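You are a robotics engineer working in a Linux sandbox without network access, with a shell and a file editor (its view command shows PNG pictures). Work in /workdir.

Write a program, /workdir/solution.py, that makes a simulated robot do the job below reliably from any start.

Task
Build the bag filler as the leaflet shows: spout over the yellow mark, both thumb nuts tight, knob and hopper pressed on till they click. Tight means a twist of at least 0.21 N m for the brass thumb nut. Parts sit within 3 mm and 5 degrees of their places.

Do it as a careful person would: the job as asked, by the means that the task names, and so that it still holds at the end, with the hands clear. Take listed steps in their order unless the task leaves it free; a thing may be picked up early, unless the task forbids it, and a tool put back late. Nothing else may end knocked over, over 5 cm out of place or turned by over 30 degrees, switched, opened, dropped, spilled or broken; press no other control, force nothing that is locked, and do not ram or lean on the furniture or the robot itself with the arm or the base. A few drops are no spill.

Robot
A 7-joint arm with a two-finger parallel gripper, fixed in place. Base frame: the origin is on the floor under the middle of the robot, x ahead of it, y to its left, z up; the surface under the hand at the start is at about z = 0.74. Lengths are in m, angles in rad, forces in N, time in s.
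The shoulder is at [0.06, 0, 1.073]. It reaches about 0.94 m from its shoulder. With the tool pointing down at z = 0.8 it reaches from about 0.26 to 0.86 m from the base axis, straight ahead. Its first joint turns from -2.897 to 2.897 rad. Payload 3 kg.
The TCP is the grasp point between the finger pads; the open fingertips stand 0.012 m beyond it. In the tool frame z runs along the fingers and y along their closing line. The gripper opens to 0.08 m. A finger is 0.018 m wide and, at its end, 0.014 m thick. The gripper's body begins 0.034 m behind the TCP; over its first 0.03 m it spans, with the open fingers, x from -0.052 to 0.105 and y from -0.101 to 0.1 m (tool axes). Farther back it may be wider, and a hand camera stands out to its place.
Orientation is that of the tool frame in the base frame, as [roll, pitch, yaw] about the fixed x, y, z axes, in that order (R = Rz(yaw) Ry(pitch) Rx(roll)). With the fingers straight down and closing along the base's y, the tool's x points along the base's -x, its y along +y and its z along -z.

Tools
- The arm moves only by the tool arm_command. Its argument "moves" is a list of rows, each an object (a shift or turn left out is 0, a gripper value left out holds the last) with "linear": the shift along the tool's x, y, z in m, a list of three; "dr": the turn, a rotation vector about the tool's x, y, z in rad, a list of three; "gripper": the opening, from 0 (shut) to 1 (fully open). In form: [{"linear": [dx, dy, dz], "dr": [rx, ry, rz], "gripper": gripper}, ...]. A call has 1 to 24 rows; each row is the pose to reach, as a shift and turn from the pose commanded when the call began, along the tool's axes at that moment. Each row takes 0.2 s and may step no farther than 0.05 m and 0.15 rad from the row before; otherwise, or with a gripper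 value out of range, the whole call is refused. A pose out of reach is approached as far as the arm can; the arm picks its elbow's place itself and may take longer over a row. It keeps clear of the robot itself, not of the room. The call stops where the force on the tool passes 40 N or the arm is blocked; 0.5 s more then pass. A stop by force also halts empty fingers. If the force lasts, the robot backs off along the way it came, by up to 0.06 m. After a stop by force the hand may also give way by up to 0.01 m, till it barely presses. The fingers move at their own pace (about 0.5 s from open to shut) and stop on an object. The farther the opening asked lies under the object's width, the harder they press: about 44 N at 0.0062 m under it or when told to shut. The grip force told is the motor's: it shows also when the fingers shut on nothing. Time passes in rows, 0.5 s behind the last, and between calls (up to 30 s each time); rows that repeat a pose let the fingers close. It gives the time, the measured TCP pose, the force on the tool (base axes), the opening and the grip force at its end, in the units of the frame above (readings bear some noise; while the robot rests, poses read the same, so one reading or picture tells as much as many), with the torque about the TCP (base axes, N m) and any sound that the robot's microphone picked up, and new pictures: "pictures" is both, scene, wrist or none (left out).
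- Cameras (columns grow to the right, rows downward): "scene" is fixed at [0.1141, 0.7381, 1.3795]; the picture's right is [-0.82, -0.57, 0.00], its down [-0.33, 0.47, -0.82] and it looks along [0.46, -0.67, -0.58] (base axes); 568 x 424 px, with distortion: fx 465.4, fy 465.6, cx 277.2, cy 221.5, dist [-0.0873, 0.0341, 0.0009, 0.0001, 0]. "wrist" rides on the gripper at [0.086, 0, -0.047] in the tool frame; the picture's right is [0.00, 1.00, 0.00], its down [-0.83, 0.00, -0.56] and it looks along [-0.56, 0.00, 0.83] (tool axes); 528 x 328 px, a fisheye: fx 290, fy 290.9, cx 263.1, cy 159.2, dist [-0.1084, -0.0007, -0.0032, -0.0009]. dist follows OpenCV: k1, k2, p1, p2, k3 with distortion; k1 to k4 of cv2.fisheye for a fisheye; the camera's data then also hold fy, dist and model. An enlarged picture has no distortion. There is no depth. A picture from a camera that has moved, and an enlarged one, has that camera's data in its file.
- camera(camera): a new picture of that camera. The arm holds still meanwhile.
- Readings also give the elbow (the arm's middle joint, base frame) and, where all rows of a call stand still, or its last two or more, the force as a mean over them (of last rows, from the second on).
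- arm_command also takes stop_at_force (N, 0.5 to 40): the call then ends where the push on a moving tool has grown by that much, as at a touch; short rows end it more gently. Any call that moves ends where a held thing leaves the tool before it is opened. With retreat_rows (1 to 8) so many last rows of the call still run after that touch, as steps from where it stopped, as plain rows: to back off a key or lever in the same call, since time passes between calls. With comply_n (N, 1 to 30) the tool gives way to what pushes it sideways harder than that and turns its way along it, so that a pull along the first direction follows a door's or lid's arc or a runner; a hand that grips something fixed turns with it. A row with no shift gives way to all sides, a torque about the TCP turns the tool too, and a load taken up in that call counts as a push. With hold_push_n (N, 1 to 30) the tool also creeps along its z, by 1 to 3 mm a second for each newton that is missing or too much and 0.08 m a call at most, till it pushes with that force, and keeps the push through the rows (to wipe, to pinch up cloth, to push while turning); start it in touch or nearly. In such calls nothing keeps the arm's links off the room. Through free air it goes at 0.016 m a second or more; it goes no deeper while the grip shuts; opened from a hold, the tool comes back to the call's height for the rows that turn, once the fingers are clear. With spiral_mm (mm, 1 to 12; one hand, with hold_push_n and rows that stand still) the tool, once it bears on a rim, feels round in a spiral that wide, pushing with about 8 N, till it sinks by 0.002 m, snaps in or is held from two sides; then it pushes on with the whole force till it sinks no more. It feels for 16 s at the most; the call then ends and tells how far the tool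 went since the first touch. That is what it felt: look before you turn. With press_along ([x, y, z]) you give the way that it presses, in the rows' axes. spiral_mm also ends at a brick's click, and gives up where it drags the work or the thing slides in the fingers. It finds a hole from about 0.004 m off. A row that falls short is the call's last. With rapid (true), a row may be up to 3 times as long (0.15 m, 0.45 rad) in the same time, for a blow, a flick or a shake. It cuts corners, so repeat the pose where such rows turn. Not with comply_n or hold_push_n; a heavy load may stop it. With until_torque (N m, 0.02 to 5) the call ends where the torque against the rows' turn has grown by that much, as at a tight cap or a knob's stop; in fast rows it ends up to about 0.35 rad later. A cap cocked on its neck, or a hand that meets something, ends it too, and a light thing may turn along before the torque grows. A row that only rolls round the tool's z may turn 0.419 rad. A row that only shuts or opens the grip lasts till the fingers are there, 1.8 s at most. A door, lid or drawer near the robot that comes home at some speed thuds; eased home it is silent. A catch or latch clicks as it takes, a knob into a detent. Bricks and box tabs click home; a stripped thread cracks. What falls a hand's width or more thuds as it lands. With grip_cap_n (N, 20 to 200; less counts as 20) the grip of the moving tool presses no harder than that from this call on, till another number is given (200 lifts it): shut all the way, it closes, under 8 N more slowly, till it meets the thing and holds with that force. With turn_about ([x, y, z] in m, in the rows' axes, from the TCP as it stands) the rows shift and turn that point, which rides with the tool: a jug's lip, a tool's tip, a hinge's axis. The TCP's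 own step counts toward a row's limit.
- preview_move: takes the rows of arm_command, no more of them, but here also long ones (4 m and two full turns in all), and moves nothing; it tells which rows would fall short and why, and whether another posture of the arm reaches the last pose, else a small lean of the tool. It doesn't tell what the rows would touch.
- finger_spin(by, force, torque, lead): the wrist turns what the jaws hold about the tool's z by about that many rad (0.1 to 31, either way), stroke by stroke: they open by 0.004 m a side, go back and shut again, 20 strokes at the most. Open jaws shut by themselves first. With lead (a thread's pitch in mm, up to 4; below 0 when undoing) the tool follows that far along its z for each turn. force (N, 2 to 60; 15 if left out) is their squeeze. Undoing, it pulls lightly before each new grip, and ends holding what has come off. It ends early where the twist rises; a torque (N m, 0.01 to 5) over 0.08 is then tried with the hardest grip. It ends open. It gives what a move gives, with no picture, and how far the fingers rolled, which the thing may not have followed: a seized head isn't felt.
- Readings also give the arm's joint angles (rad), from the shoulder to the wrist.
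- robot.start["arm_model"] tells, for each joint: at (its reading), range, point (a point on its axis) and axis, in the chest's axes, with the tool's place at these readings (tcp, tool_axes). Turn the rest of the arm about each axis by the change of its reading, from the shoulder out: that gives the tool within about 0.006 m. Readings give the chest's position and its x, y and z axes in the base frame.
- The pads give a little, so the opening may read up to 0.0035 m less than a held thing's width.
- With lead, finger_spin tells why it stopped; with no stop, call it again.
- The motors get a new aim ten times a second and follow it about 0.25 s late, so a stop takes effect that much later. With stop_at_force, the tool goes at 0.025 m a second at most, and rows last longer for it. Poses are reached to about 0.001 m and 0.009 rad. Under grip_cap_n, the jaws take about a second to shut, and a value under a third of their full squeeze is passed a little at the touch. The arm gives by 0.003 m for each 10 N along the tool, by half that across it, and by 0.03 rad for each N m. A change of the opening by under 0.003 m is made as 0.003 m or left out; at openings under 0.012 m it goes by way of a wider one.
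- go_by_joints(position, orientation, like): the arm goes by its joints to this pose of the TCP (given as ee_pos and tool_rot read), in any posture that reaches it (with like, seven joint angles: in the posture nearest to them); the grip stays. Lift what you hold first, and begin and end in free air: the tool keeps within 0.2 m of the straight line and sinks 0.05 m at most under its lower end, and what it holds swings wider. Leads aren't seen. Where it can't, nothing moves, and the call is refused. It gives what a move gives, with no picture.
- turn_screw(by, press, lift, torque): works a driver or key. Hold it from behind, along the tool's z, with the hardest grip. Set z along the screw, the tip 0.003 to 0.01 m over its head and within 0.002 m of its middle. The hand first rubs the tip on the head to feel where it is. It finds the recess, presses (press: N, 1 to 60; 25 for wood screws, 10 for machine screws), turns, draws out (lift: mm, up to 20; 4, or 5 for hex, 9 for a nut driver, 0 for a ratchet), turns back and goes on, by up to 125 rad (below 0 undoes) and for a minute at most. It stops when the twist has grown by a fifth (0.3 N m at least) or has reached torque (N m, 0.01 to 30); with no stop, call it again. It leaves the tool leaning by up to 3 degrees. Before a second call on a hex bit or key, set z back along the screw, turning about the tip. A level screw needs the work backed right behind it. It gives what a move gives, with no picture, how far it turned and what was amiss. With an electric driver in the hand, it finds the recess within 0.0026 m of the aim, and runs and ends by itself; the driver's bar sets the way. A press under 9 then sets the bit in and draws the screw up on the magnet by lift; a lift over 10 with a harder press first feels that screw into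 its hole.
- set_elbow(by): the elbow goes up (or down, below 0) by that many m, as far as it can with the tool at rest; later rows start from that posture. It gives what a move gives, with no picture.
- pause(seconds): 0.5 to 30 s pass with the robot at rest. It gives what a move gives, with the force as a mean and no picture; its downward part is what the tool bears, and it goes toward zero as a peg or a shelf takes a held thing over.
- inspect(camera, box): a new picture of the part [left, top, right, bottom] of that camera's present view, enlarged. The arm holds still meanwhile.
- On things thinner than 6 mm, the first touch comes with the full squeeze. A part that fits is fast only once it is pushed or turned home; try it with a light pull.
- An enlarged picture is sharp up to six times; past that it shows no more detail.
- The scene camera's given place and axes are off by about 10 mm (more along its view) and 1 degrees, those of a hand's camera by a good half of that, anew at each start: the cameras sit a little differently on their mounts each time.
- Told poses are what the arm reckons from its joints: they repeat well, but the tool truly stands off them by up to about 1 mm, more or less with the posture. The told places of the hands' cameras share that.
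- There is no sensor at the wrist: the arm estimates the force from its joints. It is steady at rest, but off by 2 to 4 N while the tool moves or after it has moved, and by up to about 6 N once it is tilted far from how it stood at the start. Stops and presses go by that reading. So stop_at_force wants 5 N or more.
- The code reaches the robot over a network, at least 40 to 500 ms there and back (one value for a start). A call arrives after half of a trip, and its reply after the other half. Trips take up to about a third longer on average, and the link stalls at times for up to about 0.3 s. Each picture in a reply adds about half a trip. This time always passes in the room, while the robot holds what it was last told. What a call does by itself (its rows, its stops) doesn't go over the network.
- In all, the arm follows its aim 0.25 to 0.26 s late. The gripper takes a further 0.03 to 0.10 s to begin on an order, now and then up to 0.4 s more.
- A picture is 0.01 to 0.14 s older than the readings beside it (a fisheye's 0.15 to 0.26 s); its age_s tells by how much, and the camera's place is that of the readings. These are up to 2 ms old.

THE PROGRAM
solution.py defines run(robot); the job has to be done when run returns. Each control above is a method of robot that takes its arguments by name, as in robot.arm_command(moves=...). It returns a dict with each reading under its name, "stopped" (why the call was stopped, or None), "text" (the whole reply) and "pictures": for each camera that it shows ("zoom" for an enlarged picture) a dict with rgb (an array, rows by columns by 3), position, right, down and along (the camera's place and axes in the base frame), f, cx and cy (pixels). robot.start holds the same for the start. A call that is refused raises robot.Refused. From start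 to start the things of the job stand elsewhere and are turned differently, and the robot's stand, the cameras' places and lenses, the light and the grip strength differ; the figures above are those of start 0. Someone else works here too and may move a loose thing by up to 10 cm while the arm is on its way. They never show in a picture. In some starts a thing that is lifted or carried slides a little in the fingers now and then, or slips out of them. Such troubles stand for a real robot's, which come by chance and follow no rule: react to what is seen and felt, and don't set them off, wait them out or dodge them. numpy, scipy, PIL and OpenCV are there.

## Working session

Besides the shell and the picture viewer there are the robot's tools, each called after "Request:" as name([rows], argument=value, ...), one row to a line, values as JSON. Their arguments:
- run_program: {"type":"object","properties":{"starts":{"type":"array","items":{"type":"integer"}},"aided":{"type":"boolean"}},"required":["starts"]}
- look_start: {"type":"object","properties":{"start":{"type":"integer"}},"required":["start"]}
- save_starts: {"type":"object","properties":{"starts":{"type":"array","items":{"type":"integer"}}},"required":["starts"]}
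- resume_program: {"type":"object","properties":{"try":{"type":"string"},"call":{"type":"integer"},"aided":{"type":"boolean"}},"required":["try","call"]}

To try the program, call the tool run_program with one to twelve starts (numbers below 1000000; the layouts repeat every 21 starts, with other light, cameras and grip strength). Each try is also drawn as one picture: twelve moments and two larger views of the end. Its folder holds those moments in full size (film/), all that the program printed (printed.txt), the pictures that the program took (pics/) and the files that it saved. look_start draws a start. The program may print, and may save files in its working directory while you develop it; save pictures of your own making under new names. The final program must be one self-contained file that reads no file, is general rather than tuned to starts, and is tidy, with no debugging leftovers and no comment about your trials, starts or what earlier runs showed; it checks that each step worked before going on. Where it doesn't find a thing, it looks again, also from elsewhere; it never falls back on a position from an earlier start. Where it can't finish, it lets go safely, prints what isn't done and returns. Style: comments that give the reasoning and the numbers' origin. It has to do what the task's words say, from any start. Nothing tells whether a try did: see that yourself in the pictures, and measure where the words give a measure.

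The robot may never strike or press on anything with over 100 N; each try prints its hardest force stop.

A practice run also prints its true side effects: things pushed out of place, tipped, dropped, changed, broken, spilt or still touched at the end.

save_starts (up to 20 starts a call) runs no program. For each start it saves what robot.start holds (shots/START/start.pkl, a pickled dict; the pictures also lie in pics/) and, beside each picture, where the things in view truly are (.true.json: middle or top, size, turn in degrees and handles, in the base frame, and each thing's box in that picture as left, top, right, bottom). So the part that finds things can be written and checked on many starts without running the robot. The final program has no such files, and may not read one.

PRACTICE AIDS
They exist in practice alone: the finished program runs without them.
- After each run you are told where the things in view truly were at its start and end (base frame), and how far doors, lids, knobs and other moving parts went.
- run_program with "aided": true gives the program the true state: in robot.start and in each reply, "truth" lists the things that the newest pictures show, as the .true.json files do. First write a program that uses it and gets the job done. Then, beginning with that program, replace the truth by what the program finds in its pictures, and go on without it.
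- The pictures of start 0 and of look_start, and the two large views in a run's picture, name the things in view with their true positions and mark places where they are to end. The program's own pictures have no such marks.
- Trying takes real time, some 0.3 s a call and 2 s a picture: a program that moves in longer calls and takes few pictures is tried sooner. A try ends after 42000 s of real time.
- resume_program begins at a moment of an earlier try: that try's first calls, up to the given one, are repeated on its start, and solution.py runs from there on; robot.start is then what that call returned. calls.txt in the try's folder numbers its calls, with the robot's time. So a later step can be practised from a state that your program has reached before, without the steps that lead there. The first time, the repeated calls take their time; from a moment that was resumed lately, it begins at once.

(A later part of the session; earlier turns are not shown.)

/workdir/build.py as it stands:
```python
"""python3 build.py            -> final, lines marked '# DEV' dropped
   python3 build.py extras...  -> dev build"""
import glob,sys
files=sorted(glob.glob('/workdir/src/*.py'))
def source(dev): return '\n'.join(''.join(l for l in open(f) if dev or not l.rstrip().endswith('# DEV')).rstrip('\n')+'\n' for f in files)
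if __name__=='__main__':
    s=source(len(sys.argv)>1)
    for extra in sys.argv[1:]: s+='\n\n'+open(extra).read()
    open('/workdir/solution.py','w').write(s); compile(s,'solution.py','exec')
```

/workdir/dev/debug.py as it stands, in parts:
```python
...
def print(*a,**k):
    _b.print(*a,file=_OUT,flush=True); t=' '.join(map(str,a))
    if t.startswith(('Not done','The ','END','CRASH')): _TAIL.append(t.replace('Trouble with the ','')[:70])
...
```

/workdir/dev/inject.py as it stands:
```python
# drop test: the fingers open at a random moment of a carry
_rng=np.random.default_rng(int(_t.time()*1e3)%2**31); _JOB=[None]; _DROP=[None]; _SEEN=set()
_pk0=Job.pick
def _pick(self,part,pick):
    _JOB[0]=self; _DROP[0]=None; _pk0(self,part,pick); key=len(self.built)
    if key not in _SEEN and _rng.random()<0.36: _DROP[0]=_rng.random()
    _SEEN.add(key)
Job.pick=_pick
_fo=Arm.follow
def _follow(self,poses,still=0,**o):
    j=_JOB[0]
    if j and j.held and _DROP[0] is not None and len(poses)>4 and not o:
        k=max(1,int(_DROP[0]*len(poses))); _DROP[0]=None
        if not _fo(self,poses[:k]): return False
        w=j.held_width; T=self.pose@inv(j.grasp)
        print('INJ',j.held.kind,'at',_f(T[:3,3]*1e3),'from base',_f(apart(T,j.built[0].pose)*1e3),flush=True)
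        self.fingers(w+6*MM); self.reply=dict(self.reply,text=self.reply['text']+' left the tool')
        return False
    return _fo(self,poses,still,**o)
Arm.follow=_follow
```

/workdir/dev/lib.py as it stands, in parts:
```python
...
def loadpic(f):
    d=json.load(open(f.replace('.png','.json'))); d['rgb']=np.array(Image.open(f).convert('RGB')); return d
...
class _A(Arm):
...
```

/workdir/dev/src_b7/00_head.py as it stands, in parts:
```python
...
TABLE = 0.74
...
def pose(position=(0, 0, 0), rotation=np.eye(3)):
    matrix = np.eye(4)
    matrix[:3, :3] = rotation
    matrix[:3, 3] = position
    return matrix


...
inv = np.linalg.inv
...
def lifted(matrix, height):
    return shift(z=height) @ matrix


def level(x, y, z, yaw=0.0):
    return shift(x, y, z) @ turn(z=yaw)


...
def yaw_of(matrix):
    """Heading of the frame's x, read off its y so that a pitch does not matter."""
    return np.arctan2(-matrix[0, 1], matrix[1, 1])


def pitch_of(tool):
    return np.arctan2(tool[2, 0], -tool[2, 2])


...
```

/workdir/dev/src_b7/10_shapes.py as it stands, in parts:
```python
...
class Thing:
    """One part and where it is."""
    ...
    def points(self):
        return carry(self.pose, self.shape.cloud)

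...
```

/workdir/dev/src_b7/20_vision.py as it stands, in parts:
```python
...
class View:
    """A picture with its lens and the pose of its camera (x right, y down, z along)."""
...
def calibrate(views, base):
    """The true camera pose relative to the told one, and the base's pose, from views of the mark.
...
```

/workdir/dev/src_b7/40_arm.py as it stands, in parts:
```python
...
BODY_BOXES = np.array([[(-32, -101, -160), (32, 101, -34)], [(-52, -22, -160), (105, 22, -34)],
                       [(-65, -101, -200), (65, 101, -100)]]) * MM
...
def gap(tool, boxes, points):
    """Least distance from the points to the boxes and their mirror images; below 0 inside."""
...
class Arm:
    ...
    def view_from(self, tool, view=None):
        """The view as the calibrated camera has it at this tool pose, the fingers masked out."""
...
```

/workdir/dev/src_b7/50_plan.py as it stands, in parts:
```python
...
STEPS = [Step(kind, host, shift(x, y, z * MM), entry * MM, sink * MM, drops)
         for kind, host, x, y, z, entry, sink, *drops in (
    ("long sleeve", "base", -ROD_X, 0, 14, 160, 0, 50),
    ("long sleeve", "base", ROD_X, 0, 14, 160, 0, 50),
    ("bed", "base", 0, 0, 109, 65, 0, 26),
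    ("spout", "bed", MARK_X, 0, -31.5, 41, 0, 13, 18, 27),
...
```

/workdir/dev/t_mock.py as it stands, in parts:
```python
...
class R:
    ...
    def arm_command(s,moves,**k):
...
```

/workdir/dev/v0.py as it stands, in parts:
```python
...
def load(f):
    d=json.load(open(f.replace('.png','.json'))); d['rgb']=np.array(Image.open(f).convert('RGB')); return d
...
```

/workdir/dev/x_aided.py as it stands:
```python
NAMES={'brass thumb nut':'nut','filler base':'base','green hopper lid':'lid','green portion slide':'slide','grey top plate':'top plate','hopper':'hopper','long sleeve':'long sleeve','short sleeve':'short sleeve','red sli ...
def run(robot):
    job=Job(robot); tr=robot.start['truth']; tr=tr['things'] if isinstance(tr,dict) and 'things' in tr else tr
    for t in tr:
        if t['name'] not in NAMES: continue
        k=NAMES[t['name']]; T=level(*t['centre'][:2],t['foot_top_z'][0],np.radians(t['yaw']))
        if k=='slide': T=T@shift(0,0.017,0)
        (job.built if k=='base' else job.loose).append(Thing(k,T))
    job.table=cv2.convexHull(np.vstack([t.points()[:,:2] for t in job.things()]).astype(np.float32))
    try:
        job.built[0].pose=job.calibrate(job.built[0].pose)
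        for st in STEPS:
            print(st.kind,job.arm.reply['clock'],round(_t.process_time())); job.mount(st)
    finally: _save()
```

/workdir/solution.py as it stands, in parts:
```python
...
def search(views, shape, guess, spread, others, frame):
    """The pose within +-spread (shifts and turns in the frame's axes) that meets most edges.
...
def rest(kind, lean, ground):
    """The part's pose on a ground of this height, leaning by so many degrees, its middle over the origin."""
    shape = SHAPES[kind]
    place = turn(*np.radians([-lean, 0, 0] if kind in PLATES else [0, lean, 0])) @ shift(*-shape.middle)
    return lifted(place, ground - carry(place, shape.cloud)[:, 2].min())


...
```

View /workdir/pics/m.png

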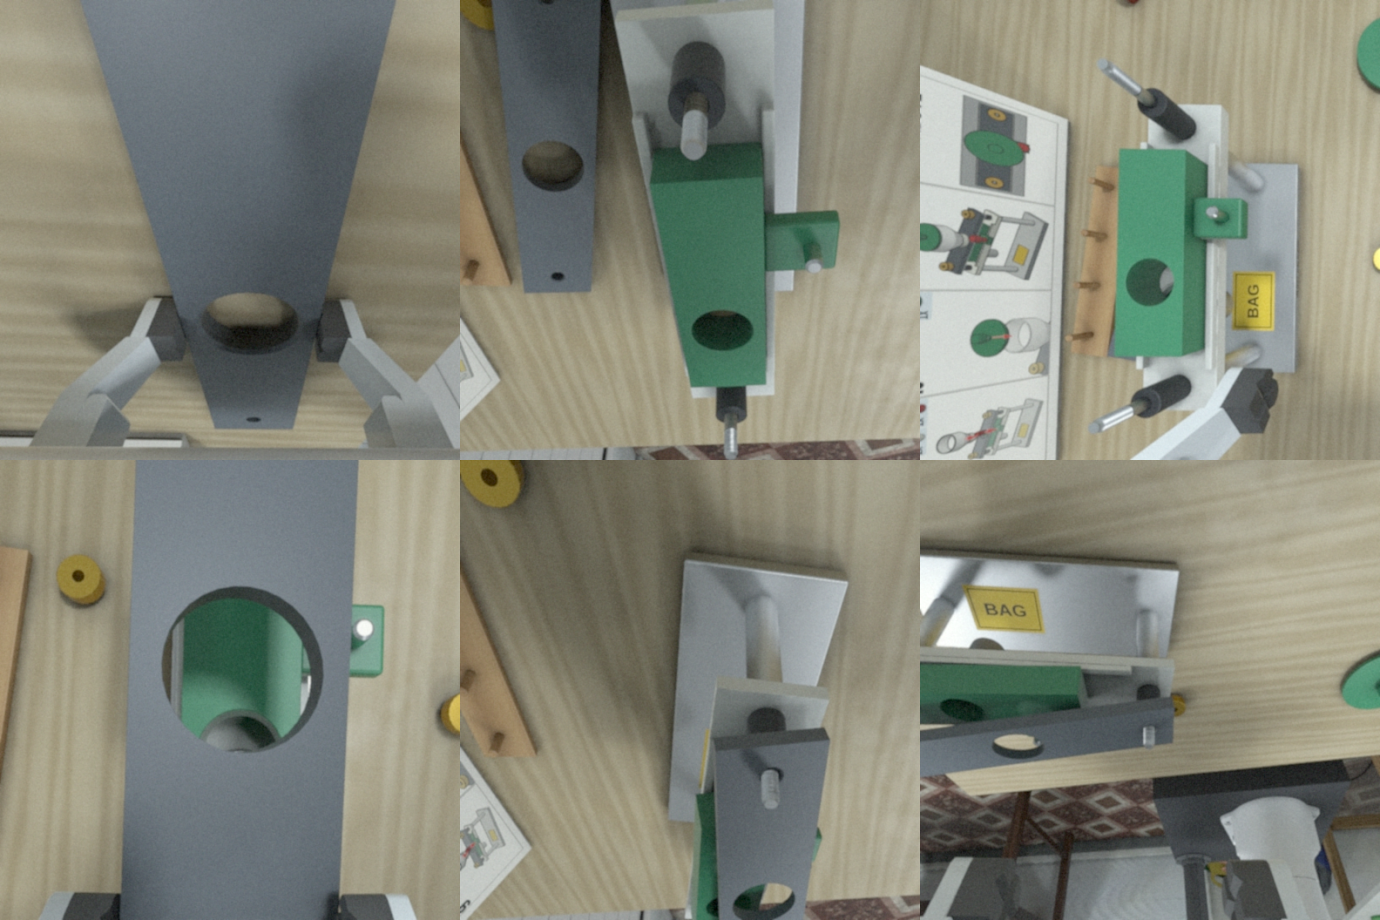

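```bash
cd /workdir && cat > /tmp/t.py <<'EOF'
exec(open("/workdir/dev/lib.py").read())
st=pickle.load(open('/workdir/shots/0/start.pkl','rb')); P=pose(st['ee_pos'],Rotation.from_euler('xyz',st['tool_rot']).as_matrix()); TM=inv(P)@View(st['pictures']['wrist']).told
def tool(r,n): return View(loadpic(f'/workdir/runs/{r}/pics/{n}_zoom.png')).told@inv(TM)
def asm(B,n):
    T=[Thing('base',B)]
    for s in STEPS[:n]: T.append(Thing(s.kind,[t for t in T if t.kind==s.host][0].pose@s.seat))
    return T
if __name__=='__main__':
  for r,B,n,ns in (('024_start135',level(.638,.148,TABLE,np.radians(-88)),6,(330,338,341,352,356,363,367,375)),('024_start130',level(.575,.155,TABLE,np.radians(-90)),7,(376,442,449,452))):
    T=asm(B,n)
    for k in ns:
        t=tool(r,k); print(r[-3:],k,np.round(t[:3,3]*1e3),'yaw',round(np.degrees(yaw_of(t))),'pitch',round(np.degrees(pitch_of(t))),[(x.kind[:3],[round(gap(lifted(t,h),BODY_BOXES,x.points())*1e3) for h in (0,.015,.03,.06,.09,.12)]) for x in T if min(gap(lifted(t,h),BODY_BOXES,x.points()) for h in (0,.015,.03,.06,.09,.12))<.012])
EOF
cp /tmp/t.py dev/t_poses.py; python3 /tmp/t.py; python3 - <<'EOF'
import glob,os
r='024_start135'
pics=sorted(int(os.path.basename(f).split('_')[0]) for f in glob.glob(f'/workdir/runs/{r}/pics/*_zoom.png'))
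calls=[l.split() for l in open(f'/workdir/runs/{r}/calls.txt')]
ins=[c for c in calls if c[-1]=='inspect']
m={int(c[0]):p for c,p in zip(ins,pics)}
print(' '.join(f"{c[0]}:{float(c[1])-float(b[1]):.1f}"+(f"[pic{m[int(c[0])]}]" if int(c[0]) in m else '') for b,c in zip(calls,calls[1:]) if 280<int(c[0])<345))
EOF
```

```text
135 330 [735.  44. 801.] yaw 150 pitch -5 []
135 338 [733.  45. 767.] yaw 150 pitch -5 [('bed', [12, 12, 11, 12, 35, 63])]
135 341 [644.  48. 962.] yaw 48 pitch -5 []
135 352 [618.  33. 964.] yaw 47 pitch -17 []
135 356 [583. -41. 807.] yaw 3 pitch -10 [('bed', [12, 24, 38, 66, 94, 123])]
135 363 [590. -30. 769.] yaw 3 pitch -11 [('bas', [10, 11, 21, 27, 28, 45]), ('bed', [5, 3, 2, 26, 55, 83])]
135 367 [370. 232. 797.] yaw 37 pitch -11 []
135 375 [ 635.  103. 1034.] yaw 93 pitch 0 []
130 376 [651. 450. 753.] yaw 2 pitch 0 []
130 442 [707. 236. 795.] yaw 75 pitch 35 [('bed', [7, 5, 9, 27, 51, 76])]
130 449 [703. 214. 763.] yaw 75 pitch 35 [('bed', [9, 6, 3, 3, 16, 39])]
130 452 [574. 220. 948.] yaw 91 pitch 35 []
281:2.5 282:0.3[pic324] 283:12.6 284:0.3[pic326] 285:1.9 286:5.2 287:2.2 288:0.4[pic330] 289:2.5 290:1.2 291:1.2 292:1.3 293:1.8 294:1.4 295:0.3[pic338] 296:3.2 297:5.2 298:0.3[pic341] 299:3.0 300:1.3 301:1.2 302:1.2 303:2.6 304:5.0 305:1.1 306:1.6 307:1.4 308:2.5 309:0.3[pic352] 310:26.2 311:3.5 312:0.3[pic356] 313:3.0 314:1.2 315:1.3 316:1.2 317:1.8 318:1.4 319:0.3[pic363] 320:3.3 321:6.1 322:2.3 323:0.3[pic367] 324:7.6 325:2.1 326:1.5 327:1.2 328:1.4 329:5.1 330:0.3[pic375] 331:1.8 332:5.1 333:1.4 334:0.4[pic379] 335:2.9 336:1.3 337:1.2 338:1.2 339:1.8 340:2.0 341:0.3[pic386] 342:3.1 343:5.7 344:1.3
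```

```bash
cd /workdir && ls runs/024_start129/pics | tail -1; NOSURVEY=1 python3 dev/contact.py 024_start129 395 1100 8 190
```

```text
998_zoom.png
34
```

View /workdir/pics/m.png

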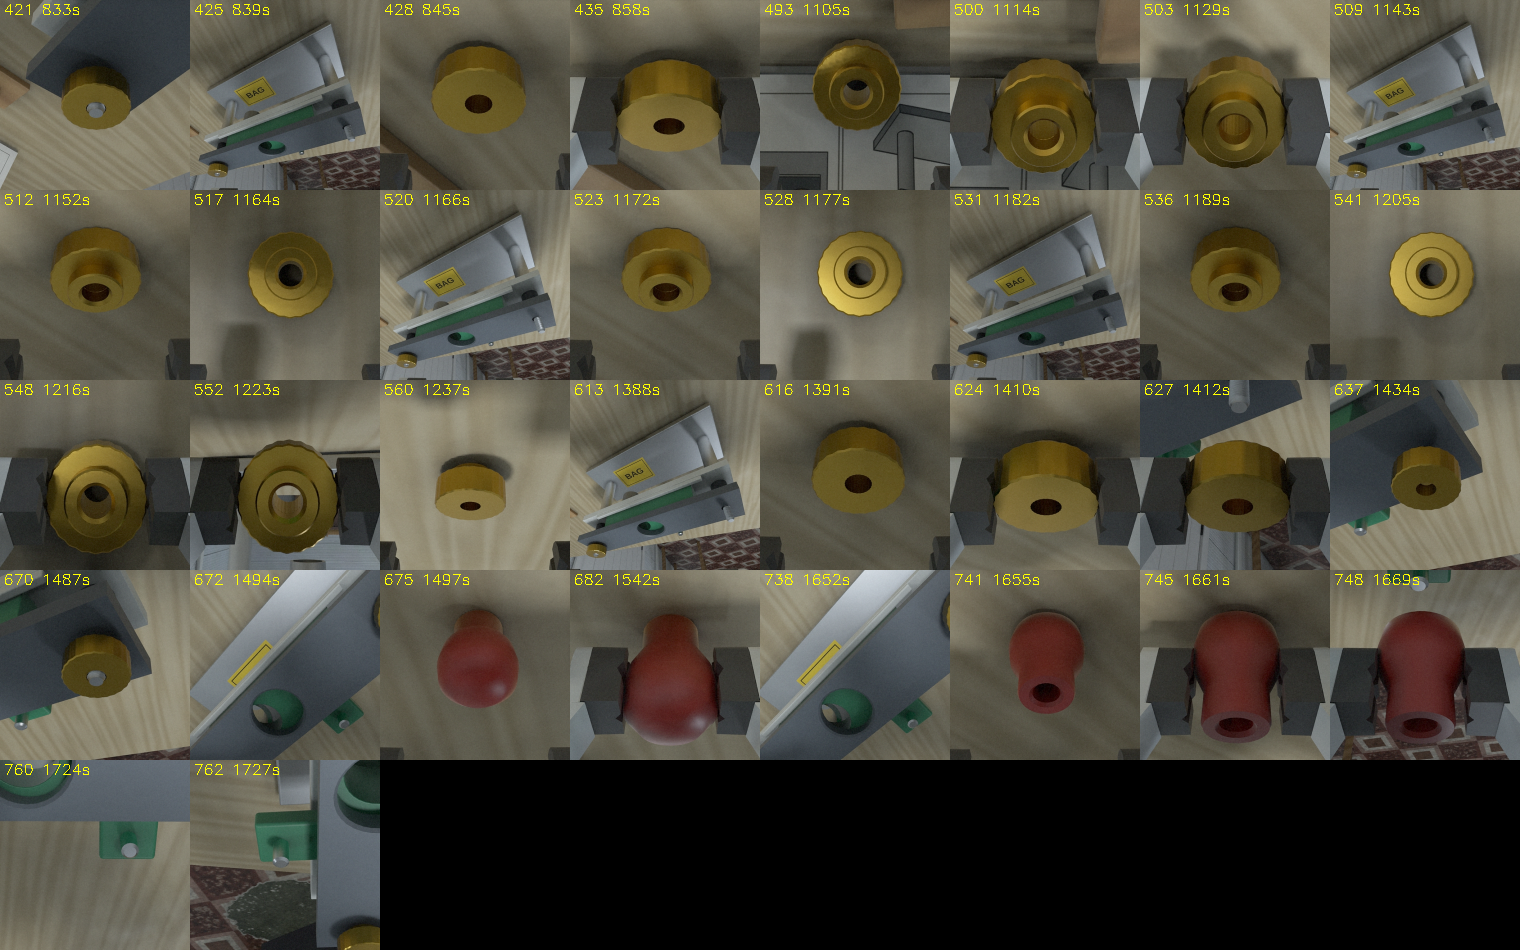

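```bash
cd /workdir && sed -n 410,424p runs/024_start130/calls.txt; cat > dev/probe_head.py <<'EOF'
import numpy as np
from scipy.spatial.transform import Rotation
np.set_printoptions(precision=4,suppress=True,linewidth=200)
def tell(robot,tag,r,names=('base','top plate','slide','spout','bed')):
    print(tag,'pos',r.get('ee_pos'),'rot',r.get('tool_rot'),'F',r.get('force'),'w',r.get('width'),'stop',r.get('stopped'),'t',r.get('clock'))
    c=robot.camera(camera='scene')
    for t in c.get('truth',[]) if not isinstance(c.get('truth'),dict) else c['truth'].get('things',c['truth'].get('scene',[])):
        if any(n in t['name'] for n in names): print('    ',t['name'],t['centre'],'yaw',t.get('yaw'),'tilt',t.get('tilt'))
    return c
def up(robot,r,h,n,**k):
    R=Rotation.from_euler('xyz',r['tool_rot']).as_matrix()
    return robot.arm_command(moves=[{'linear':(R.T@[0,0,h*(i+1)/n]).tolist()} for i in range(n)],**k)
EOF
grep -n "truth" dev/inject.py dev/x_aided.py | head; cat dev/probe_head.py > solution.py; cat >> solution.py <<'EOF'
def run(robot):
    r=robot.start; print(r['text'][:900]); tell(robot,'start',r)
    robot.inspect(camera='scene',box=[220,70,380,230]); robot.camera(camera='wrist')
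    r=robot.arm_command(moves=[{'gripper':.059/.08}]*2); tell(robot,'open',r); robot.inspect(camera='scene',box=[220,70,380,230]); robot.camera(camera='wrist')
    r=up(robot,r,.03,3); tell(robot,'up',r); robot.inspect(camera='scene',box=[220,70,380,230]); robot.camera(camera='wrist')
EOF
```

```text
410 812.5 s arm_command
411 813.5 s arm_command
412 814.4 s arm_command
413 815.4 s arm_command
414 817.7 s arm_command
415 819.5 s arm_command
416 820.7 s arm_command
417 822.0 s arm_command
418 823.3 s arm_command
419 827.4 s arm_command
420 828.8 s arm_command
421 832.1 s arm_command
422 832.2 s inspect
423 836.4 s arm_command
424 836.6 s inspect
dev/x_aided.py:3:    job=Job(robot); tr=robot.start['truth']; tr=tr['things'] if isinstance(tr,dict) and 'things' in tr else tr
```

Request:
resume_program(try="024_start130", call=418, aided=true)

```text
start 130: the program ran to its end; ended at 827 s after 11 calls; force stops 0; side effects: none; picture: runs/025_start130/film.png
truly, at the start (base frame, m): filler base middle [0.575, 0.155, 0.827], turned -90.0 degrees; long sleeve middle [0.76, 0.241, 0.795], turned 88.0 degrees; short sleeve middle [0.664, 0.2, 0.753], turned 109.0 degrees; long sleeve middle [0.753, 0.061, 0.795], turned 88.0 degrees; short sleeve middle [0.671, 0.26, 0.753], turned 15.0 degrees; white slide bed middle [0.598, 0.343, 0.748], turned -4.0 degrees; steel spout middle [0.684, -0.205, 0.76], turned -21.0 degrees; green portion slide middle [0.605, -0.028, 0.756], turned -3.0 degrees; grey top plate middle [0.649, 0.45, 0.745], turned 2.0 degrees; green hopper lid middle [0.41, -0.109, 0.756], turned -105.0 degrees; brass thumb nut middle [0.689, 0.059, 0.748], turned -34.0 degrees; brass thumb nut middle [0.418, 0.144, 0.748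], turned -100.0 degrees; red slide knob middle [0.74, -0.183, 0.756], turned 180.0 degrees; hopper middle [0.742, -0.059, 0.779], turned 88.0 degrees; peg board middle [0.756, 0.151, 0.755], turned -92.0 degrees
truly, at the end (base frame, m): filler base middle [0.575, 0.156, 0.827], turned -90.0 degrees; long sleeve middle [0.574, 0.256, 0.801], turned 66.0 degrees; short sleeve middle [0.575, 0.056, 0.873], turned -48.0 degrees; long sleeve middle [0.575, 0.056, 0.801], turned 82.0 degrees; white slide bed middle [0.574, 0.156, 0.857], turned -90.0 degrees; steel spout middle [0.574, 0.196, 0.837], turned -58.0 degrees; green portion slide middle [0.557, 0.156, 0.875], turned -90.0 degrees; grey top plate middle [0.574, 0.155, 0.906], turned 91.0 degrees; green hopper lid middle [0.41, -0.109, 0.756], turned -105.0 degrees; brass thumb nut middle [0.689, 0.059, 0.748], turned -34.0 degrees; brass thumb nut middle [0.418, 0.144, 0.748], turned -100.0 degrees; red slide knob middle [0.74, -0.183, 0.756], turned 180.0 degrees; hopper middle [0.333, -0.341, 0.779], turned 37.0 degrees; peg board middle [0.763, 0.15, 0.755], turned -96.0 degrees; leaflet middle [0.909, 0.186, 0.873], turned -90.0 degrees
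clock: 823.3
ee_pos: [0.573, 0.2167, 0.9443]
tool_rot: [3.087, -0.608, -1.509]
force: [-2.2, -5.9, -8.3]
ft_torque: [0.2, 0.8, 0.15]
width: 0.052
gripper_force: 38.7
joint angles: [0.478, 0.372, 0.084, 1.902, -0.548, 1.29, -0.782]
elbow: [0.227, 0.094, 1.337]
joints allow a turn about the tool's z of: [2.967, -2.967]
chest position: [0.0003, -0.0001, 1.073]
chest axes: [[1.0, 0.0, -0.0002], [0.0, 1.0, 0.0001], [0.0002, -0.0001, 1.0]]
start pos [0.573, 0.2167, 0.9443] rot [3.087, -0.608, -1.509] F [-2.2, -5.9, -8.3] w 0.052 stop None t 823.3
     filler base [0.574, 0.156, 0.827] yaw -90.0 tilt 0
     white slide bed [0.573, 0.156, 0.857] yaw -90.0 tilt 0
     steel spout [0.573, 0.196, 0.838] yaw -58.0 tilt 0
     green portion slide [0.557, 0.156, 0.875] yaw -90.0 tilt 0
     grey top plate [0.573, 0.155, 0.923] yaw 90.0 tilt 167
     red slide knob [0.74, -0.183, 0.756] yaw 180.0 tilt 0
open pos [0.573, 0.2168, 0.9429] rot [3.081, -0.607, -1.499] F [-2.7, -2.0, 0.6] w 0.059 stop None t 825.6
     filler base [0.575, 0.156, 0.827] yaw -90.0 tilt 0
     white slide bed [0.574, 0.156, 0.857] yaw -90.0 tilt 0
     steel spout [0.574, 0.196, 0.837] yaw -58.0 tilt 0
     green portion slide [0.557, 0.156, 0.875] yaw -90.0 tilt 0
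     grey top plate [0.574, 0.155, 0.906] yaw 91.0 tilt 172
     red slide knob [0.74, -0.183, 0.756] yaw 180.0 tilt 0
up pos [0.573, 0.2198, 0.9797] rot [3.115, -0.605, -1.529] F [-1.9, -1.3, -0.5] w 0.059 stop None t 827.0
     filler base [0.575, 0.156, 0.827] yaw -90.0 tilt 0
     white slide bed [0.574, 0.156, 0.857] yaw -90.0 tilt 0
     steel spout [0.574, 0.196, 0.837] yaw -58.0 tilt 0
     green portion slide [0.557, 0.156, 0.875] yaw -90.0 tilt 0
     grey top plate [0.574, 0.155, 0.906] yaw 91.0 tilt 172
     red slide knob [0.74, -0.183, 0.756] yaw 180.0 tilt 0
```

```bash
cd /workdir; cat dev/probe_head.py > solution.py; cat >> solution.py <<'EOF'
def run(robot):
    r=robot.start; robot.camera(camera='wrist'); robot.inspect(camera='scene',box=[220,70,380,230])
    R=Rotation.from_euler('xyz',r['tool_rot']).as_matrix()
    r=robot.arm_command(moves=[{}]*3,hold_push_n=8,spiral_mm=4,press_along=(R.T@[0,0,-1]).tolist()); print(r['text'][-500:]); tell(robot,'spiral',r,('base','top plate','portion')); robot.inspect(camera='scene',box=[220,70,380,230]); robot.camera(camera='wrist')
EOF
```

```text
(no output)
```

Request:
resume_program(try="024_start130", call=418, aided=true)

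```text
start 130: the program ran to its end; ended at 835 s after 6 calls; force stops 0; side effects: filler roof is still touched; picture: runs/026_start130/film.png
truly, at the start (base frame, m): filler base middle [0.575, 0.155, 0.827], turned -90.0 degrees; long sleeve middle [0.76, 0.241, 0.795], turned 88.0 degrees; short sleeve middle [0.664, 0.2, 0.753], turned 109.0 degrees; long sleeve middle [0.753, 0.061, 0.795], turned 88.0 degrees; short sleeve middle [0.671, 0.26, 0.753], turned 15.0 degrees; white slide bed middle [0.598, 0.343, 0.748], turned -4.0 degrees; steel spout middle [0.684, -0.205, 0.76], turned -21.0 degrees; green portion slide middle [0.605, -0.028, 0.756], turned -3.0 degrees; grey top plate middle [0.649, 0.45, 0.745], turned 2.0 degrees; green hopper lid middle [0.41, -0.109, 0.756], turned -105.0 degrees; brass thumb nut middle [0.689, 0.059, 0.748], turned -34.0 degrees; brass thumb nut middle [0.418, 0.144, 0.748], turned -100.0 degrees; red slide knob middle [0.74, -0.183, 0.756], turned 180.0 degrees; hopper middle [0.742, -0.059, 0.779], turned 88.0 degrees; peg board middle [0.756, 0.151, 0.755], turned -92.0 degrees
truly, at the end (base frame, m): filler base middle [0.575, 0.156, 0.827], turned -90.0 degrees; long sleeve middle [0.574, 0.256, 0.801], turned 66.0 degrees; short sleeve middle [0.575, 0.056, 0.872], turned -48.0 degrees; long sleeve middle [0.575, 0.056, 0.801], turned 82.0 degrees; white slide bed middle [0.574, 0.156, 0.857], turned -90.0 degrees; steel spout middle [0.574, 0.196, 0.837], turned -58.0 degrees; green portion slide middle [0.557, 0.156, 0.875], turned -90.0 degrees; grey top plate middle [0.574, 0.156, 0.896], turned 90.0 degrees; green hopper lid middle [0.41, -0.109, 0.756], turned -105.0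 degrees; brass thumb nut middle [0.689, 0.059, 0.748], turned -34.0 degrees; brass thumb nut middle [0.418, 0.144, 0.748], turned -100.0 degrees; red slide knob middle [0.74, -0.183, 0.756], turned 180.0 degrees; hopper middle [0.333, -0.341, 0.779], turned 37.0 degrees; peg board middle [0.763, 0.15, 0.755], turned -96.0 degrees; leaflet middle [0.909, 0.186, 0.873], turned -90.0 degrees
t_torque: [0.15, 0.22, -0.01]
width: 0.052
gripper_force: 39.1
joint angles: [0.478, 0.424, 0.077, 1.93, -0.571, 1.192, -0.679]
elbow: [0.2389, 0.1, 1.3272]
joints allow a turn about the tool's z of: [2.793, -3.142]
the tool went since the first touch: [-0.0004, 0.0004, -0.0078]
chest position: [0.0002, 0.0, 1.073]
chest axes: [[1.0, 0.0, -0.0001], [0.0, 1.0, 0.0], [0.0001, 0.0, 1.0]]
stopped in row 3: it sank and bears again, or is held from two sides; the commanded pose is now the measured one
spiral pos [0.5742, 0.2194, 0.9053] rot [-3.131, -0.59, -1.586] F [-0.7, -0.3, -0.8] w 0.052 stop stopped in row 3: it sank and bears again, or is held from two sides; the commanded pose is now the measured one t 834.7
     filler base [0.575, 0.156, 0.827] yaw -90.0 tilt 0
     green portion slide [0.557, 0.156, 0.875] yaw -90.0 tilt 0
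     grey top plate [0.574, 0.156, 0.896] yaw 90.0 tilt 169
```

```bash
cd /workdir && ls runs/026_start130/pics runs/025_start130/pics; python3 - <<'EOF'
import glob,numpy as np,cv2
from PIL import Image
fs=sorted(glob.glob('/workdir/runs/026_start130/pics/*_zoom.png'))+sorted(glob.glob('/workdir/runs/025_start130/pics/*_zoom.png'))[-1:]
ws=sorted(glob.glob('/workdir/runs/026_start130/pics/*_wrist.png'))[-2:]+sorted(glob.glob('/workdir/runs/025_start130/pics/*_wrist.png'))[-1:]
M=np.zeros((760,1500,3),np.uint8)
for k,f in enumerate(fs[-3:]):
    im=np.array(Image.open(f).convert('RGB')); im=cv2.resize(im,(440,440)); M[:440,k*500:k*500+440]=im
for k,f in enumerate(ws):
    im=np.array(Image.open(f).convert('RGB')); im=cv2.resize(im,(500,310)); M[445:755,k*500:k*500+500]=im
Image.fromarray((255*(M/255)**.7).astype(np.uint8)).save('/workdir/pics/m.png'); print(fs,ws)
EOF
```

```text
runs/025_start130/pics:
463_scene.json
463_scene.png
464_zoom.json
464_zoom.png
465_wrist.json
465_wrist.png
467_scene.json
467_scene.png
468_zoom.json
468_zoom.png
469_wrist.json
469_wrist.png
471_scene.json
471_scene.png
472_zoom.json
472_zoom.png
473_wrist.json
473_wrist.png

runs/026_start130/pics:
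464_wrist.json
464_wrist.png
465_zoom.json
465_zoom.png
467_scene.json
467_scene.png
468_zoom.json
468_zoom.png
469_wrist.json
469_wrist.png
['/workdir/runs/026_start130/pics/465_zoom.png', '/workdir/runs/026_start130/pics/468_zoom.png', '/workdir/runs/025_start130/pics/472_zoom.png'] ['/workdir/runs/026_start130/pics/464_wrist.png', '/workdir/runs/026_start130/pics/469_wrist.png', '/workdir/runs/025_start130/pics/473_wrist.png']
```

View /workdir/pics/m.png

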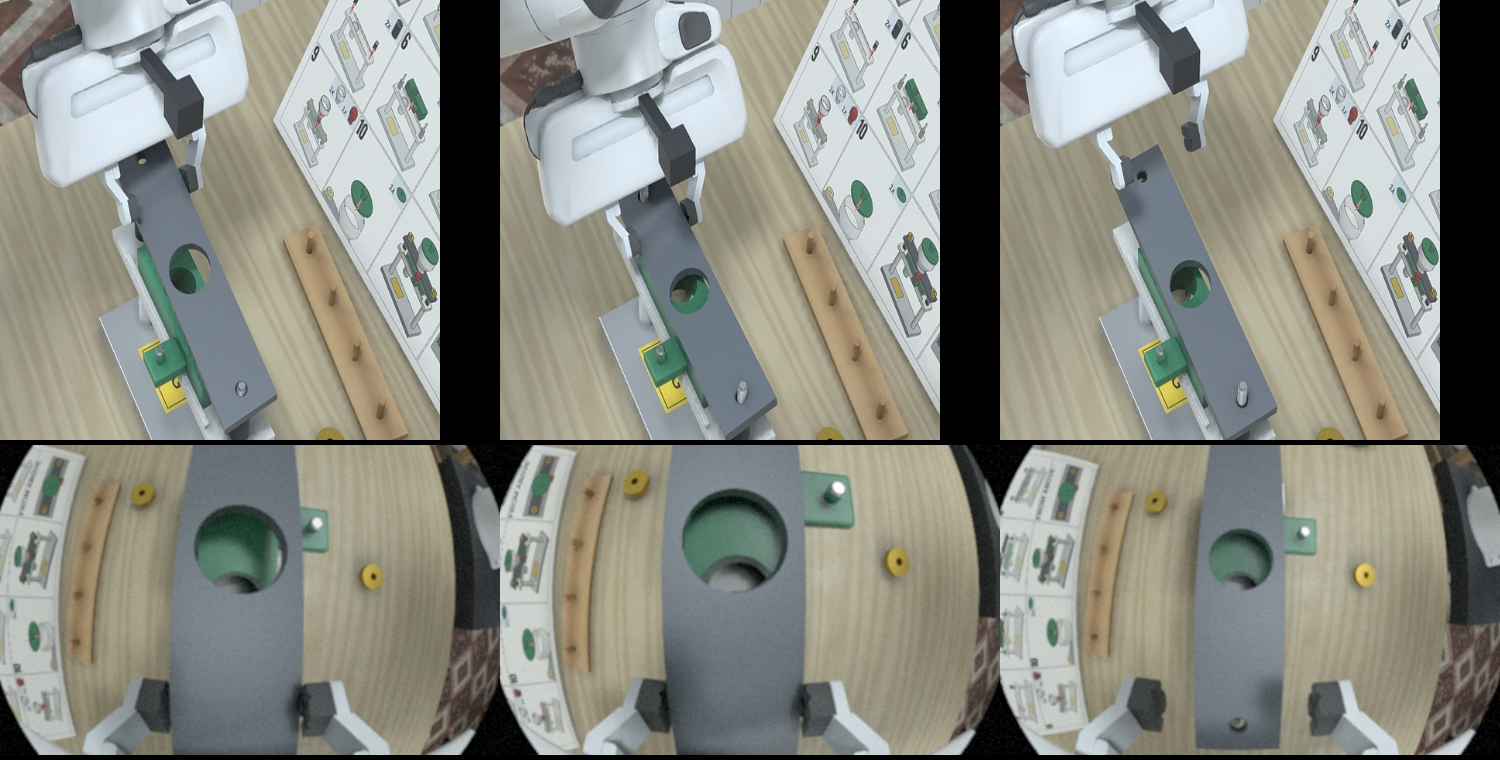

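```bash
cd /workdir && cat > /tmp/t2.py <<'EOF'
exec(open("/workdir/dev/t_poses.py").read().split("if __name__")[0])
for k in (442,449,452): t=tool('024_start130',k); print(k,np.degrees(np.arcsin(t[2,1])),t[:3,3])
EOF
python3 /tmp/t2.py; cat dev/probe_head.py > solution.py; cat >> solution.py <<'EOF'
def run(robot):
    N=('base','spout','bed','short')
    r=robot.start; tell(robot,'start',r,N); robot.inspect(camera='scene',box=[230,120,400,290])
    r=up(robot,r,.03,4,stop_at_force=25); tell(robot,'up30',r,N); robot.inspect(camera='scene',box=[230,120,400,290])
    r=up(robot,r,.16,4); tell(robot,'up190',r,N); robot.inspect(camera='scene',box=[230,120,400,290])
EOF
```

```text
442 -0.0195122720557586 [0.707  0.2358 0.7948]
449 -0.005218808854839126 [0.7034 0.2142 0.7631]
452 1.0446891277205512 [0.5744 0.2204 0.9478]
```

Request:
resume_program(try="024_start135", call=319, aided=true)

```text
start 135: the program ran to its end; ended at 770 s after 8 calls; force stops 0; side effects: filler slide is still touched; picture: runs/027_start135/film.png
truly, at the start (base frame, m): filler base middle [0.638, 0.148, 0.827], turned -87.0 degrees; long sleeve middle [0.81, 0.245, 0.795], turned 90.0 degrees; short sleeve middle [0.753, 0.267, 0.753], turned 146.0 degrees; long sleeve middle [0.81, 0.065, 0.795], turned 90.0 degrees; short sleeve middle [0.732, 0.045, 0.753], turned -54.0 degrees; white slide bed middle [0.69, 0.35, 0.748], turned 0.0 degrees; steel spout middle [0.79, -0.001, 0.76], turned -171.0 degrees; green portion slide middle [0.645, -0.047, 0.756], turned 0.0 degrees; grey top plate middle [0.617, 0.466, 0.745], turned 17.0 degrees; green hopper lid middle [0.529, -0.231, 0.756], turned -55.0 degrees; brass thumb nut middle [0.466, 0.098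, 0.748], turned -45.0 degrees; brass thumb nut middle [0.531, -0.009, 0.748], turned 91.0 degrees; red slide knob middle [0.727, 0.177, 0.756], turned 27.0 degrees; hopper middle [0.778, -0.099, 0.779], turned -178.0 degrees
truly, at the end (base frame, m): filler base middle [0.638, 0.148, 0.827], turned -87.0 degrees; long sleeve middle [0.634, 0.248, 0.801], turned 85.0 degrees; short sleeve middle [0.633, 0.249, 0.872], turned 29.0 degrees; long sleeve middle [0.643, 0.048, 0.801], turned 94.0 degrees; short sleeve middle [0.643, 0.049, 0.873], turned -157.0 degrees; white slide bed middle [0.639, 0.148, 0.857], turned -87.0 degrees; steel spout middle [0.637, 0.189, 0.838], turned 130.0 degrees; green portion slide middle [0.64, -0.034, 0.914], turned 10.0 degrees; grey top plate middle [0.617, 0.466, 0.745], turned 17.0 degrees; green hopper lid middle [0.529, -0.231, 0.756], turned -55.0 degrees; brass thumb nut middle [0.466, 0.098, 0.748], turned -45.0 degrees; brass thumb nut middle [0.531, -0.009, 0.748], turned 91.0 degrees; hopper middle [0.778, -0.099, 0.779], turned -178.0 degrees; grinding cone middle [0.705, -0.305, 0.783], turned -90.0 degrees; peg board middle [0.81, 0.155, 0.755], turned -90.0 degrees; wooden mill drawer middle [0.646, -0.405, 0.762], turned -90.0 degrees
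start pos [0.5898, -0.0305, 0.7695] rot [2.864, 0.18, -3.138] F [-1.2, 2.6, 3.9] w 0.0457 stop None t 762.5
     filler base [0.638, 0.148, 0.827] yaw -87.0 tilt 0
     short sleeve [0.633, 0.249, 0.872] yaw 29.0 tilt 0
     short sleeve [0.643, 0.049, 0.873] yaw -157.0 tilt 0
     white slide bed [0.639, 0.148, 0.857] yaw -87.0 tilt 0
     steel spout [0.637, 0.189, 0.838] yaw 130.0 tilt 1
up30 pos [0.5895, -0.0305, 0.7972] rot [2.862, 0.175, -3.138] F [0.0, 1.3, -4.3] w 0.0456 stop None t 765.7
     filler base [0.638, 0.148, 0.827] yaw -87.0 tilt 0
     short sleeve [0.633, 0.249, 0.872] yaw 29.0 tilt 0
     short sleeve [0.643, 0.049, 0.873] yaw -157.0 tilt 0
     white slide bed [0.639, 0.148, 0.857] yaw -87.0 tilt 0
     steel spout [0.637, 0.189, 0.838] yaw 130.0 tilt 1
up190 pos [0.5891, -0.0302, 0.9575] rot [2.862, 0.178, -3.14] F [0.2, 1.5, -3.7] w 0.0439 stop None t 768.5
     filler base [0.638, 0.148, 0.827] yaw -87.0 tilt 0
     short sleeve [0.633, 0.249, 0.872] yaw 29.0 tilt 0
     short sleeve [0.643, 0.049, 0.873] yaw -157.0 tilt 0
     white slide bed [0.639, 0.148, 0.857] yaw -87.0 tilt 0
     steel spout [0.637, 0.189, 0.838] yaw 130.0 tilt 1
```

```bash
cd /workdir && cp dev/solution_b7.txt solution.py
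ls runs/*/log.txt | wc -l; python3 - <<'EOF'
import glob,re,numpy as np
for f in sorted(glob.glob('/workdir/runs/0[12][0-9]_*/log.txt')):
    cur='';plan=''
    for l in open(f):
        if re.match(r'[A-Z ]+ call',l): cur=l.split(' call')[0]
        s=l.strip()
        if s.startswith(('plan','aside','rough')): plan=s[:90]
        if s.startswith('slide ['):
            v=list(map(float,re.search(r'\[(.*?)\]',s).group(1).split())); rest=s.split(']')[1].split()
            if abs(v[4])>60 or float(rest[1])>6 or float(rest[0])<.45: print(f[14:-8],cur,'|',plan,'|',s)
EOF
grep -h "aside \(slide\|bed\|top\)" runs/02[13]*/log.txt runs/01[78]*/log.txt
```

```text
73
017_start56 HOPPER | plan 0.777 [-10.0 -10.0] 0 708 [0.0 43.5 73.0] 0 #146 | slide [0.8 0.5 7.5 -0.0 -60.9 0.0] 0.809 11.3 #156
018_start44 HOPPER | plan 0.00106 [-0.0 -0.0] 0 674 [0.0 43.5 73.0] 0 #138 | slide [-0.7 0.4 7.7 -0.0 -7.7 -0.0] 0.865 8.14 #148
018_start46 BED | plan 3.69 [20.0 20.0] 0 635 [20.0 0.0 15.9] 0 #23 | slide [-1.3 0.5 1.4 -0.0 -34.3 3.5] 0.777 6.76 #33
018_start48 KNOB | plan 0.344 [-5.0 -5.0] 0 506 [0.0 0.0 23.0] 0 #143 | slide [3.1 -0.1 -1.4 0.0 -71.5 -0.0] 0.824 4.37 #153
018_start59 SHORT SLEEVE | plan 1.44 [0.0 0.0] 0 492 [0.0 0.0 27.0] 0 #88 | slide [-4.5 0.0 2.5 0.0 60.1 -0.0] 0.621 5.46 #100
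019_start107 BED | plan 0.615 [-0.0 0.0] 0 657 [20.0 -0.0 13.5] 0 #23 | slide [1.5 -0.3 1.9 -0.0 -43.3 -0.2] 0.859 8.04 #33
019_start107 HOPPER | plan 0.00108 [0.0 -0.0] 0 674 [-0.0 43.5 73.0] 0 #179 | slide [-0.7 -0.4 5.3 -0.0 -19.5 -0.0] 0.86 6.51 #189
019_start109 SHORT SLEEVE | aside short sleeve [394.4 344.3] [-20.2 7.5 -20.2] 0 0 0 3.12 #83 | slide [-6.7 0.3 -8.7 0.0 53.0 -0.0] 0.803 11.4 #91
019_start110 BED | plan 0.378 [0.0 -0.0] 0 492 [-20.0 0.0 13.5] 0 #33 | slide [1.0 0.3 2.1 0.0 -53.2 -2.4] 0.93 9.43 #43
019_start112 BED | plan 1.52 [15.0 15.0] 0 458 [20.0 0.0 15.4] 0 #59 | slide [-1.3 -0.9 2.3 0.0 -45.4 -6.8] 0.82 9.2 #69
021_start41 SPOUT | plan 3.83 [-20.0 -20.0] 12.3 674 [0.0 0.0 46.5] 0 #38 | slide [-0.9 0.0 -0.1 0.0 -226.3 -0.0] 0.567 12.3 #48
021_start41 SPOUT | plan 3.83 [-20.0 -20.0] 12.3 674 [0.0 0.0 46.5] 0 #38 | slide [2.8 0.3 -0.4 -0.0 -81.3 0.0] 0.951 2.96 #51
021_start61 SLIDE | plan 0.152 [-0.0 -0.0] 0 510 [-30.0 0.0 27.0] 0 #82 | slide [0.9 -0.3 1.1 -0.0 -109.6 -0.0] 0.783 12 #92
021_start63 TOP PLATE | plan 0.147 [0.0 -0.0] 0 691 [0.0 0.0 13.5] 0 #83 | slide [-7.5 -0.0 3.8 -0.0 8.6 -1.4] 0.73 8.9 #93
021_start63 KNOB | plan 0.352 [-5.0 -5.0] 0 580 [0.0 -0.0 23.0] 0 #140 | slide [2.8 0.3 -1.1 -0.0 -73.2 0.0] 0.885 3.95 #150
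021_start64 SPOUT | plan 2.99 [30.0 30.0] 12.8 637 [0.0 0.0 46.5] 0 #35 | slide [-1.7 0.4 -0.2 -0.0 150.8 -0.0] 0.69 6.51 #45
021_start67 SLIDE | plan 2.04 [-5.0 -5.0] 0 496 [25.5 -42.0 22.0] 0 #79 | slide [-0.7 -0.2 0.5 -0.0 72.8 3.4] 0.888 5.42 #89
021_start72 SLIDE | aside slide [423.1 248.4] [-10.4 15.6 -10.4] 8.54e-07 0 0 4.7 #76 | slide [0.2 0.9 0.3 -0.0 69.5 2.9] 0.376 9.31 #84
022_start62 SPOUT | plan 3.79 [-20.0 -20.0] 12.3 675 [0.0 0.0 46.5] 0 #41 | slide [1.6 0.5 -0.5 0.0 -282.1 -0.0] 0.94 12.8 #55
022_start78 BED | plan 0.453 [0.0 -0.0] 0 295 [20.0 0.0 13.5] 0 #56 | slide [-0.6 -0.2 2.4 0.0 -67.2 1.8] 0.923 11.8 #69
022_start79 SPOUT | plan 2.95 [30.0 30.0] 12.8 669 [-0.0 -0.0 46.5] 0 #41 | slide [0.1 0.2 -0.3 -0.0 0.0 -0.0] 0.35 0.366 #53
023_start102 NUT | aside nut [341.0 437.6] [-15.1 7.7 -15.1] 0 0 0 2.77 #128 | slide [-0.3 0.4 -0.4 -0.0 0.1 0.0] 0.405 0.661 #139
   aside slide [423.1 248.4] [-10.4 15.6 -10.4] 8.54e-07 0 0 4.7 #76
   aside top plate [366.6 315.6] [10.0 0.0 10.0] 8.54e-07 0 0 0.951 #59
   aside slide [319.3 403.9] [-0.4 -8.2 -0.0] 8.26 0 0 0.547 #112
   aside top plate [155.2 551.9] [0.0 -0.0 -0.0] 8.54e-07 0 0 0.471 #38
   aside top plate [341.0 437.6] [10.0 -0.0 10.0] 1.21e-06 0 0 0.948 #64
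   aside slide [333.5 344.7] [25.9 14.3 25.9] 1.21e-06 0 0 5.65 #80
   aside slide [333.5 344.7] [25.9 14.3 25.9] 8.54e-07 0 0 6 #82
   aside slide [333.5 -344.7] [25.9 14.3 25.9] 8.54e-07 0 0 5.14 #84
```

```bash
cd /workdir && cat dev/inject.py; cat > dev/replay.py <<'EOF'
"""State of a clean run, rebuilt from its saved pictures."""
exec(open("/workdir/dev/lib.py").read())
import os
def say(*a):
    if os.environ.get('V'): print('   ',*[np.round(x,2) if not isinstance(x,str) else x for x in a])
def numbers(r): return sorted(int(os.path.basename(f).split('_')[0]) for f in glob.glob(f'/workdir/runs/{r}/pics/*_zoom.png'))
def calls_of(r):
    ins=[int(l.split()[0]) for l in open(f'/workdir/runs/{r}/calls.txt') if l.split()[-1]=='inspect']
    return dict(zip(numbers(r),ins))
class Rec:
    def __init__(s,r,base):
        s.r=r; st=pickle.load(open(f'/workdir/shots/{int(r.split("start")[1])}/start.pkl','rb')); s.start=st; s.arm=_A(st,np.eye(4)); s.ns=numbers(r)
        cal=[n for n in s.ns[:22] if not s.is_survey(n)][:9]
        s.arm.mount_error,s.base=calibrate([s.view(n) for n in cal],base)
    def pic(s,n): return loadpic(f'/workdir/runs/{s.r}/pics/{n:03d}_zoom.png')
    def is_survey(s,n):
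        d=json.load(open(f'/workdir/runs/{s.r}/pics/{n:03d}_zoom.json')); d0=json.load(open(f'/workdir/runs/{s.r}/pics/{s.ns[0]:03d}_zoom.json'))
        return d['f']==d0['f'] and d['position'][2]>1.1
    def view(s,n,width=.08): s.arm.width=width; return s.arm.view_from(None,View(s.pic(n)))
    def tool(s,n): return View(s.pic(n)).told@inv(s.arm.told_mount)
    def surveys(s):
        out=[[]]
        for n in s.ns:
            if s.is_survey(n) and (not out[-1] or n-out[-1][-1]<6): out[-1].append(n)
            elif s.is_survey(n): out.append([n])
        return out
def assembly(B,n):
    T=[Thing('base',B)]
    for s in STEPS[:n]: T.append(Thing(s.kind,lifted([t for t in T if t.kind==s.host][0].pose@s.seat,-s.sink)))
    return T
BASES={129:(.511,-.156,145),130:(.575,.155,-90),135:(.638,.148,-87.5),145:(.555,.11,-103)}
def rec(s): x,y,a=BASES[s]; return Rec(f'024_start{s}',level(x,y,TABLE,np.radians(a)))
EOF
```

```text
# drop test: the fingers open at a random moment of a carry
_rng=np.random.default_rng(int(_t.time()*1e3)%2**31); _JOB=[None]; _DROP=[None]; _SEEN=set()
_pk0=Job.pick
def _pick(self,part,pick):
    _JOB[0]=self; _DROP[0]=None; _pk0(self,part,pick); key=len(self.built)
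    if key not in _SEEN and _rng.random()<0.36: _DROP[0]=_rng.random()
    _SEEN.add(key)
Job.pick=_pick
_fo=Arm.follow
def _follow(self,poses,still=0,**o):
    j=_JOB[0]
    if j and j.held and _DROP[0] is not None and len(poses)>4 and not o:
        k=max(1,int(_DROP[0]*len(poses))); _DROP[0]=None
        if not _fo(self,poses[:k]): return False
        w=j.held_width; T=self.pose@inv(j.grasp)
        print('INJ',j.held.kind,'at',_f(T[:3,3]*1e3),'from base',_f(apart(T,j.built[0].pose)*1e3),flush=True)
        self.fingers(w+6*MM); self.reply=dict(self.reply,text=self.reply['text']+' left the tool')
        return False
    return _fo(self,poses,still,**o)
Arm.follow=_follow
```

Request:
save_starts(starts=[129,130,135,145])

```text
shots/129: start.pkl, pics/000_scene.true.json, pics/000_wrist.true.json
shots/130: start.pkl, pics/000_scene.true.json, pics/000_wrist.true.json
shots/135: start.pkl, pics/000_scene.true.json, pics/000_wrist.true.json
shots/145: start.pkl, pics/000_scene.true.json, pics/000_wrist.true.json
```

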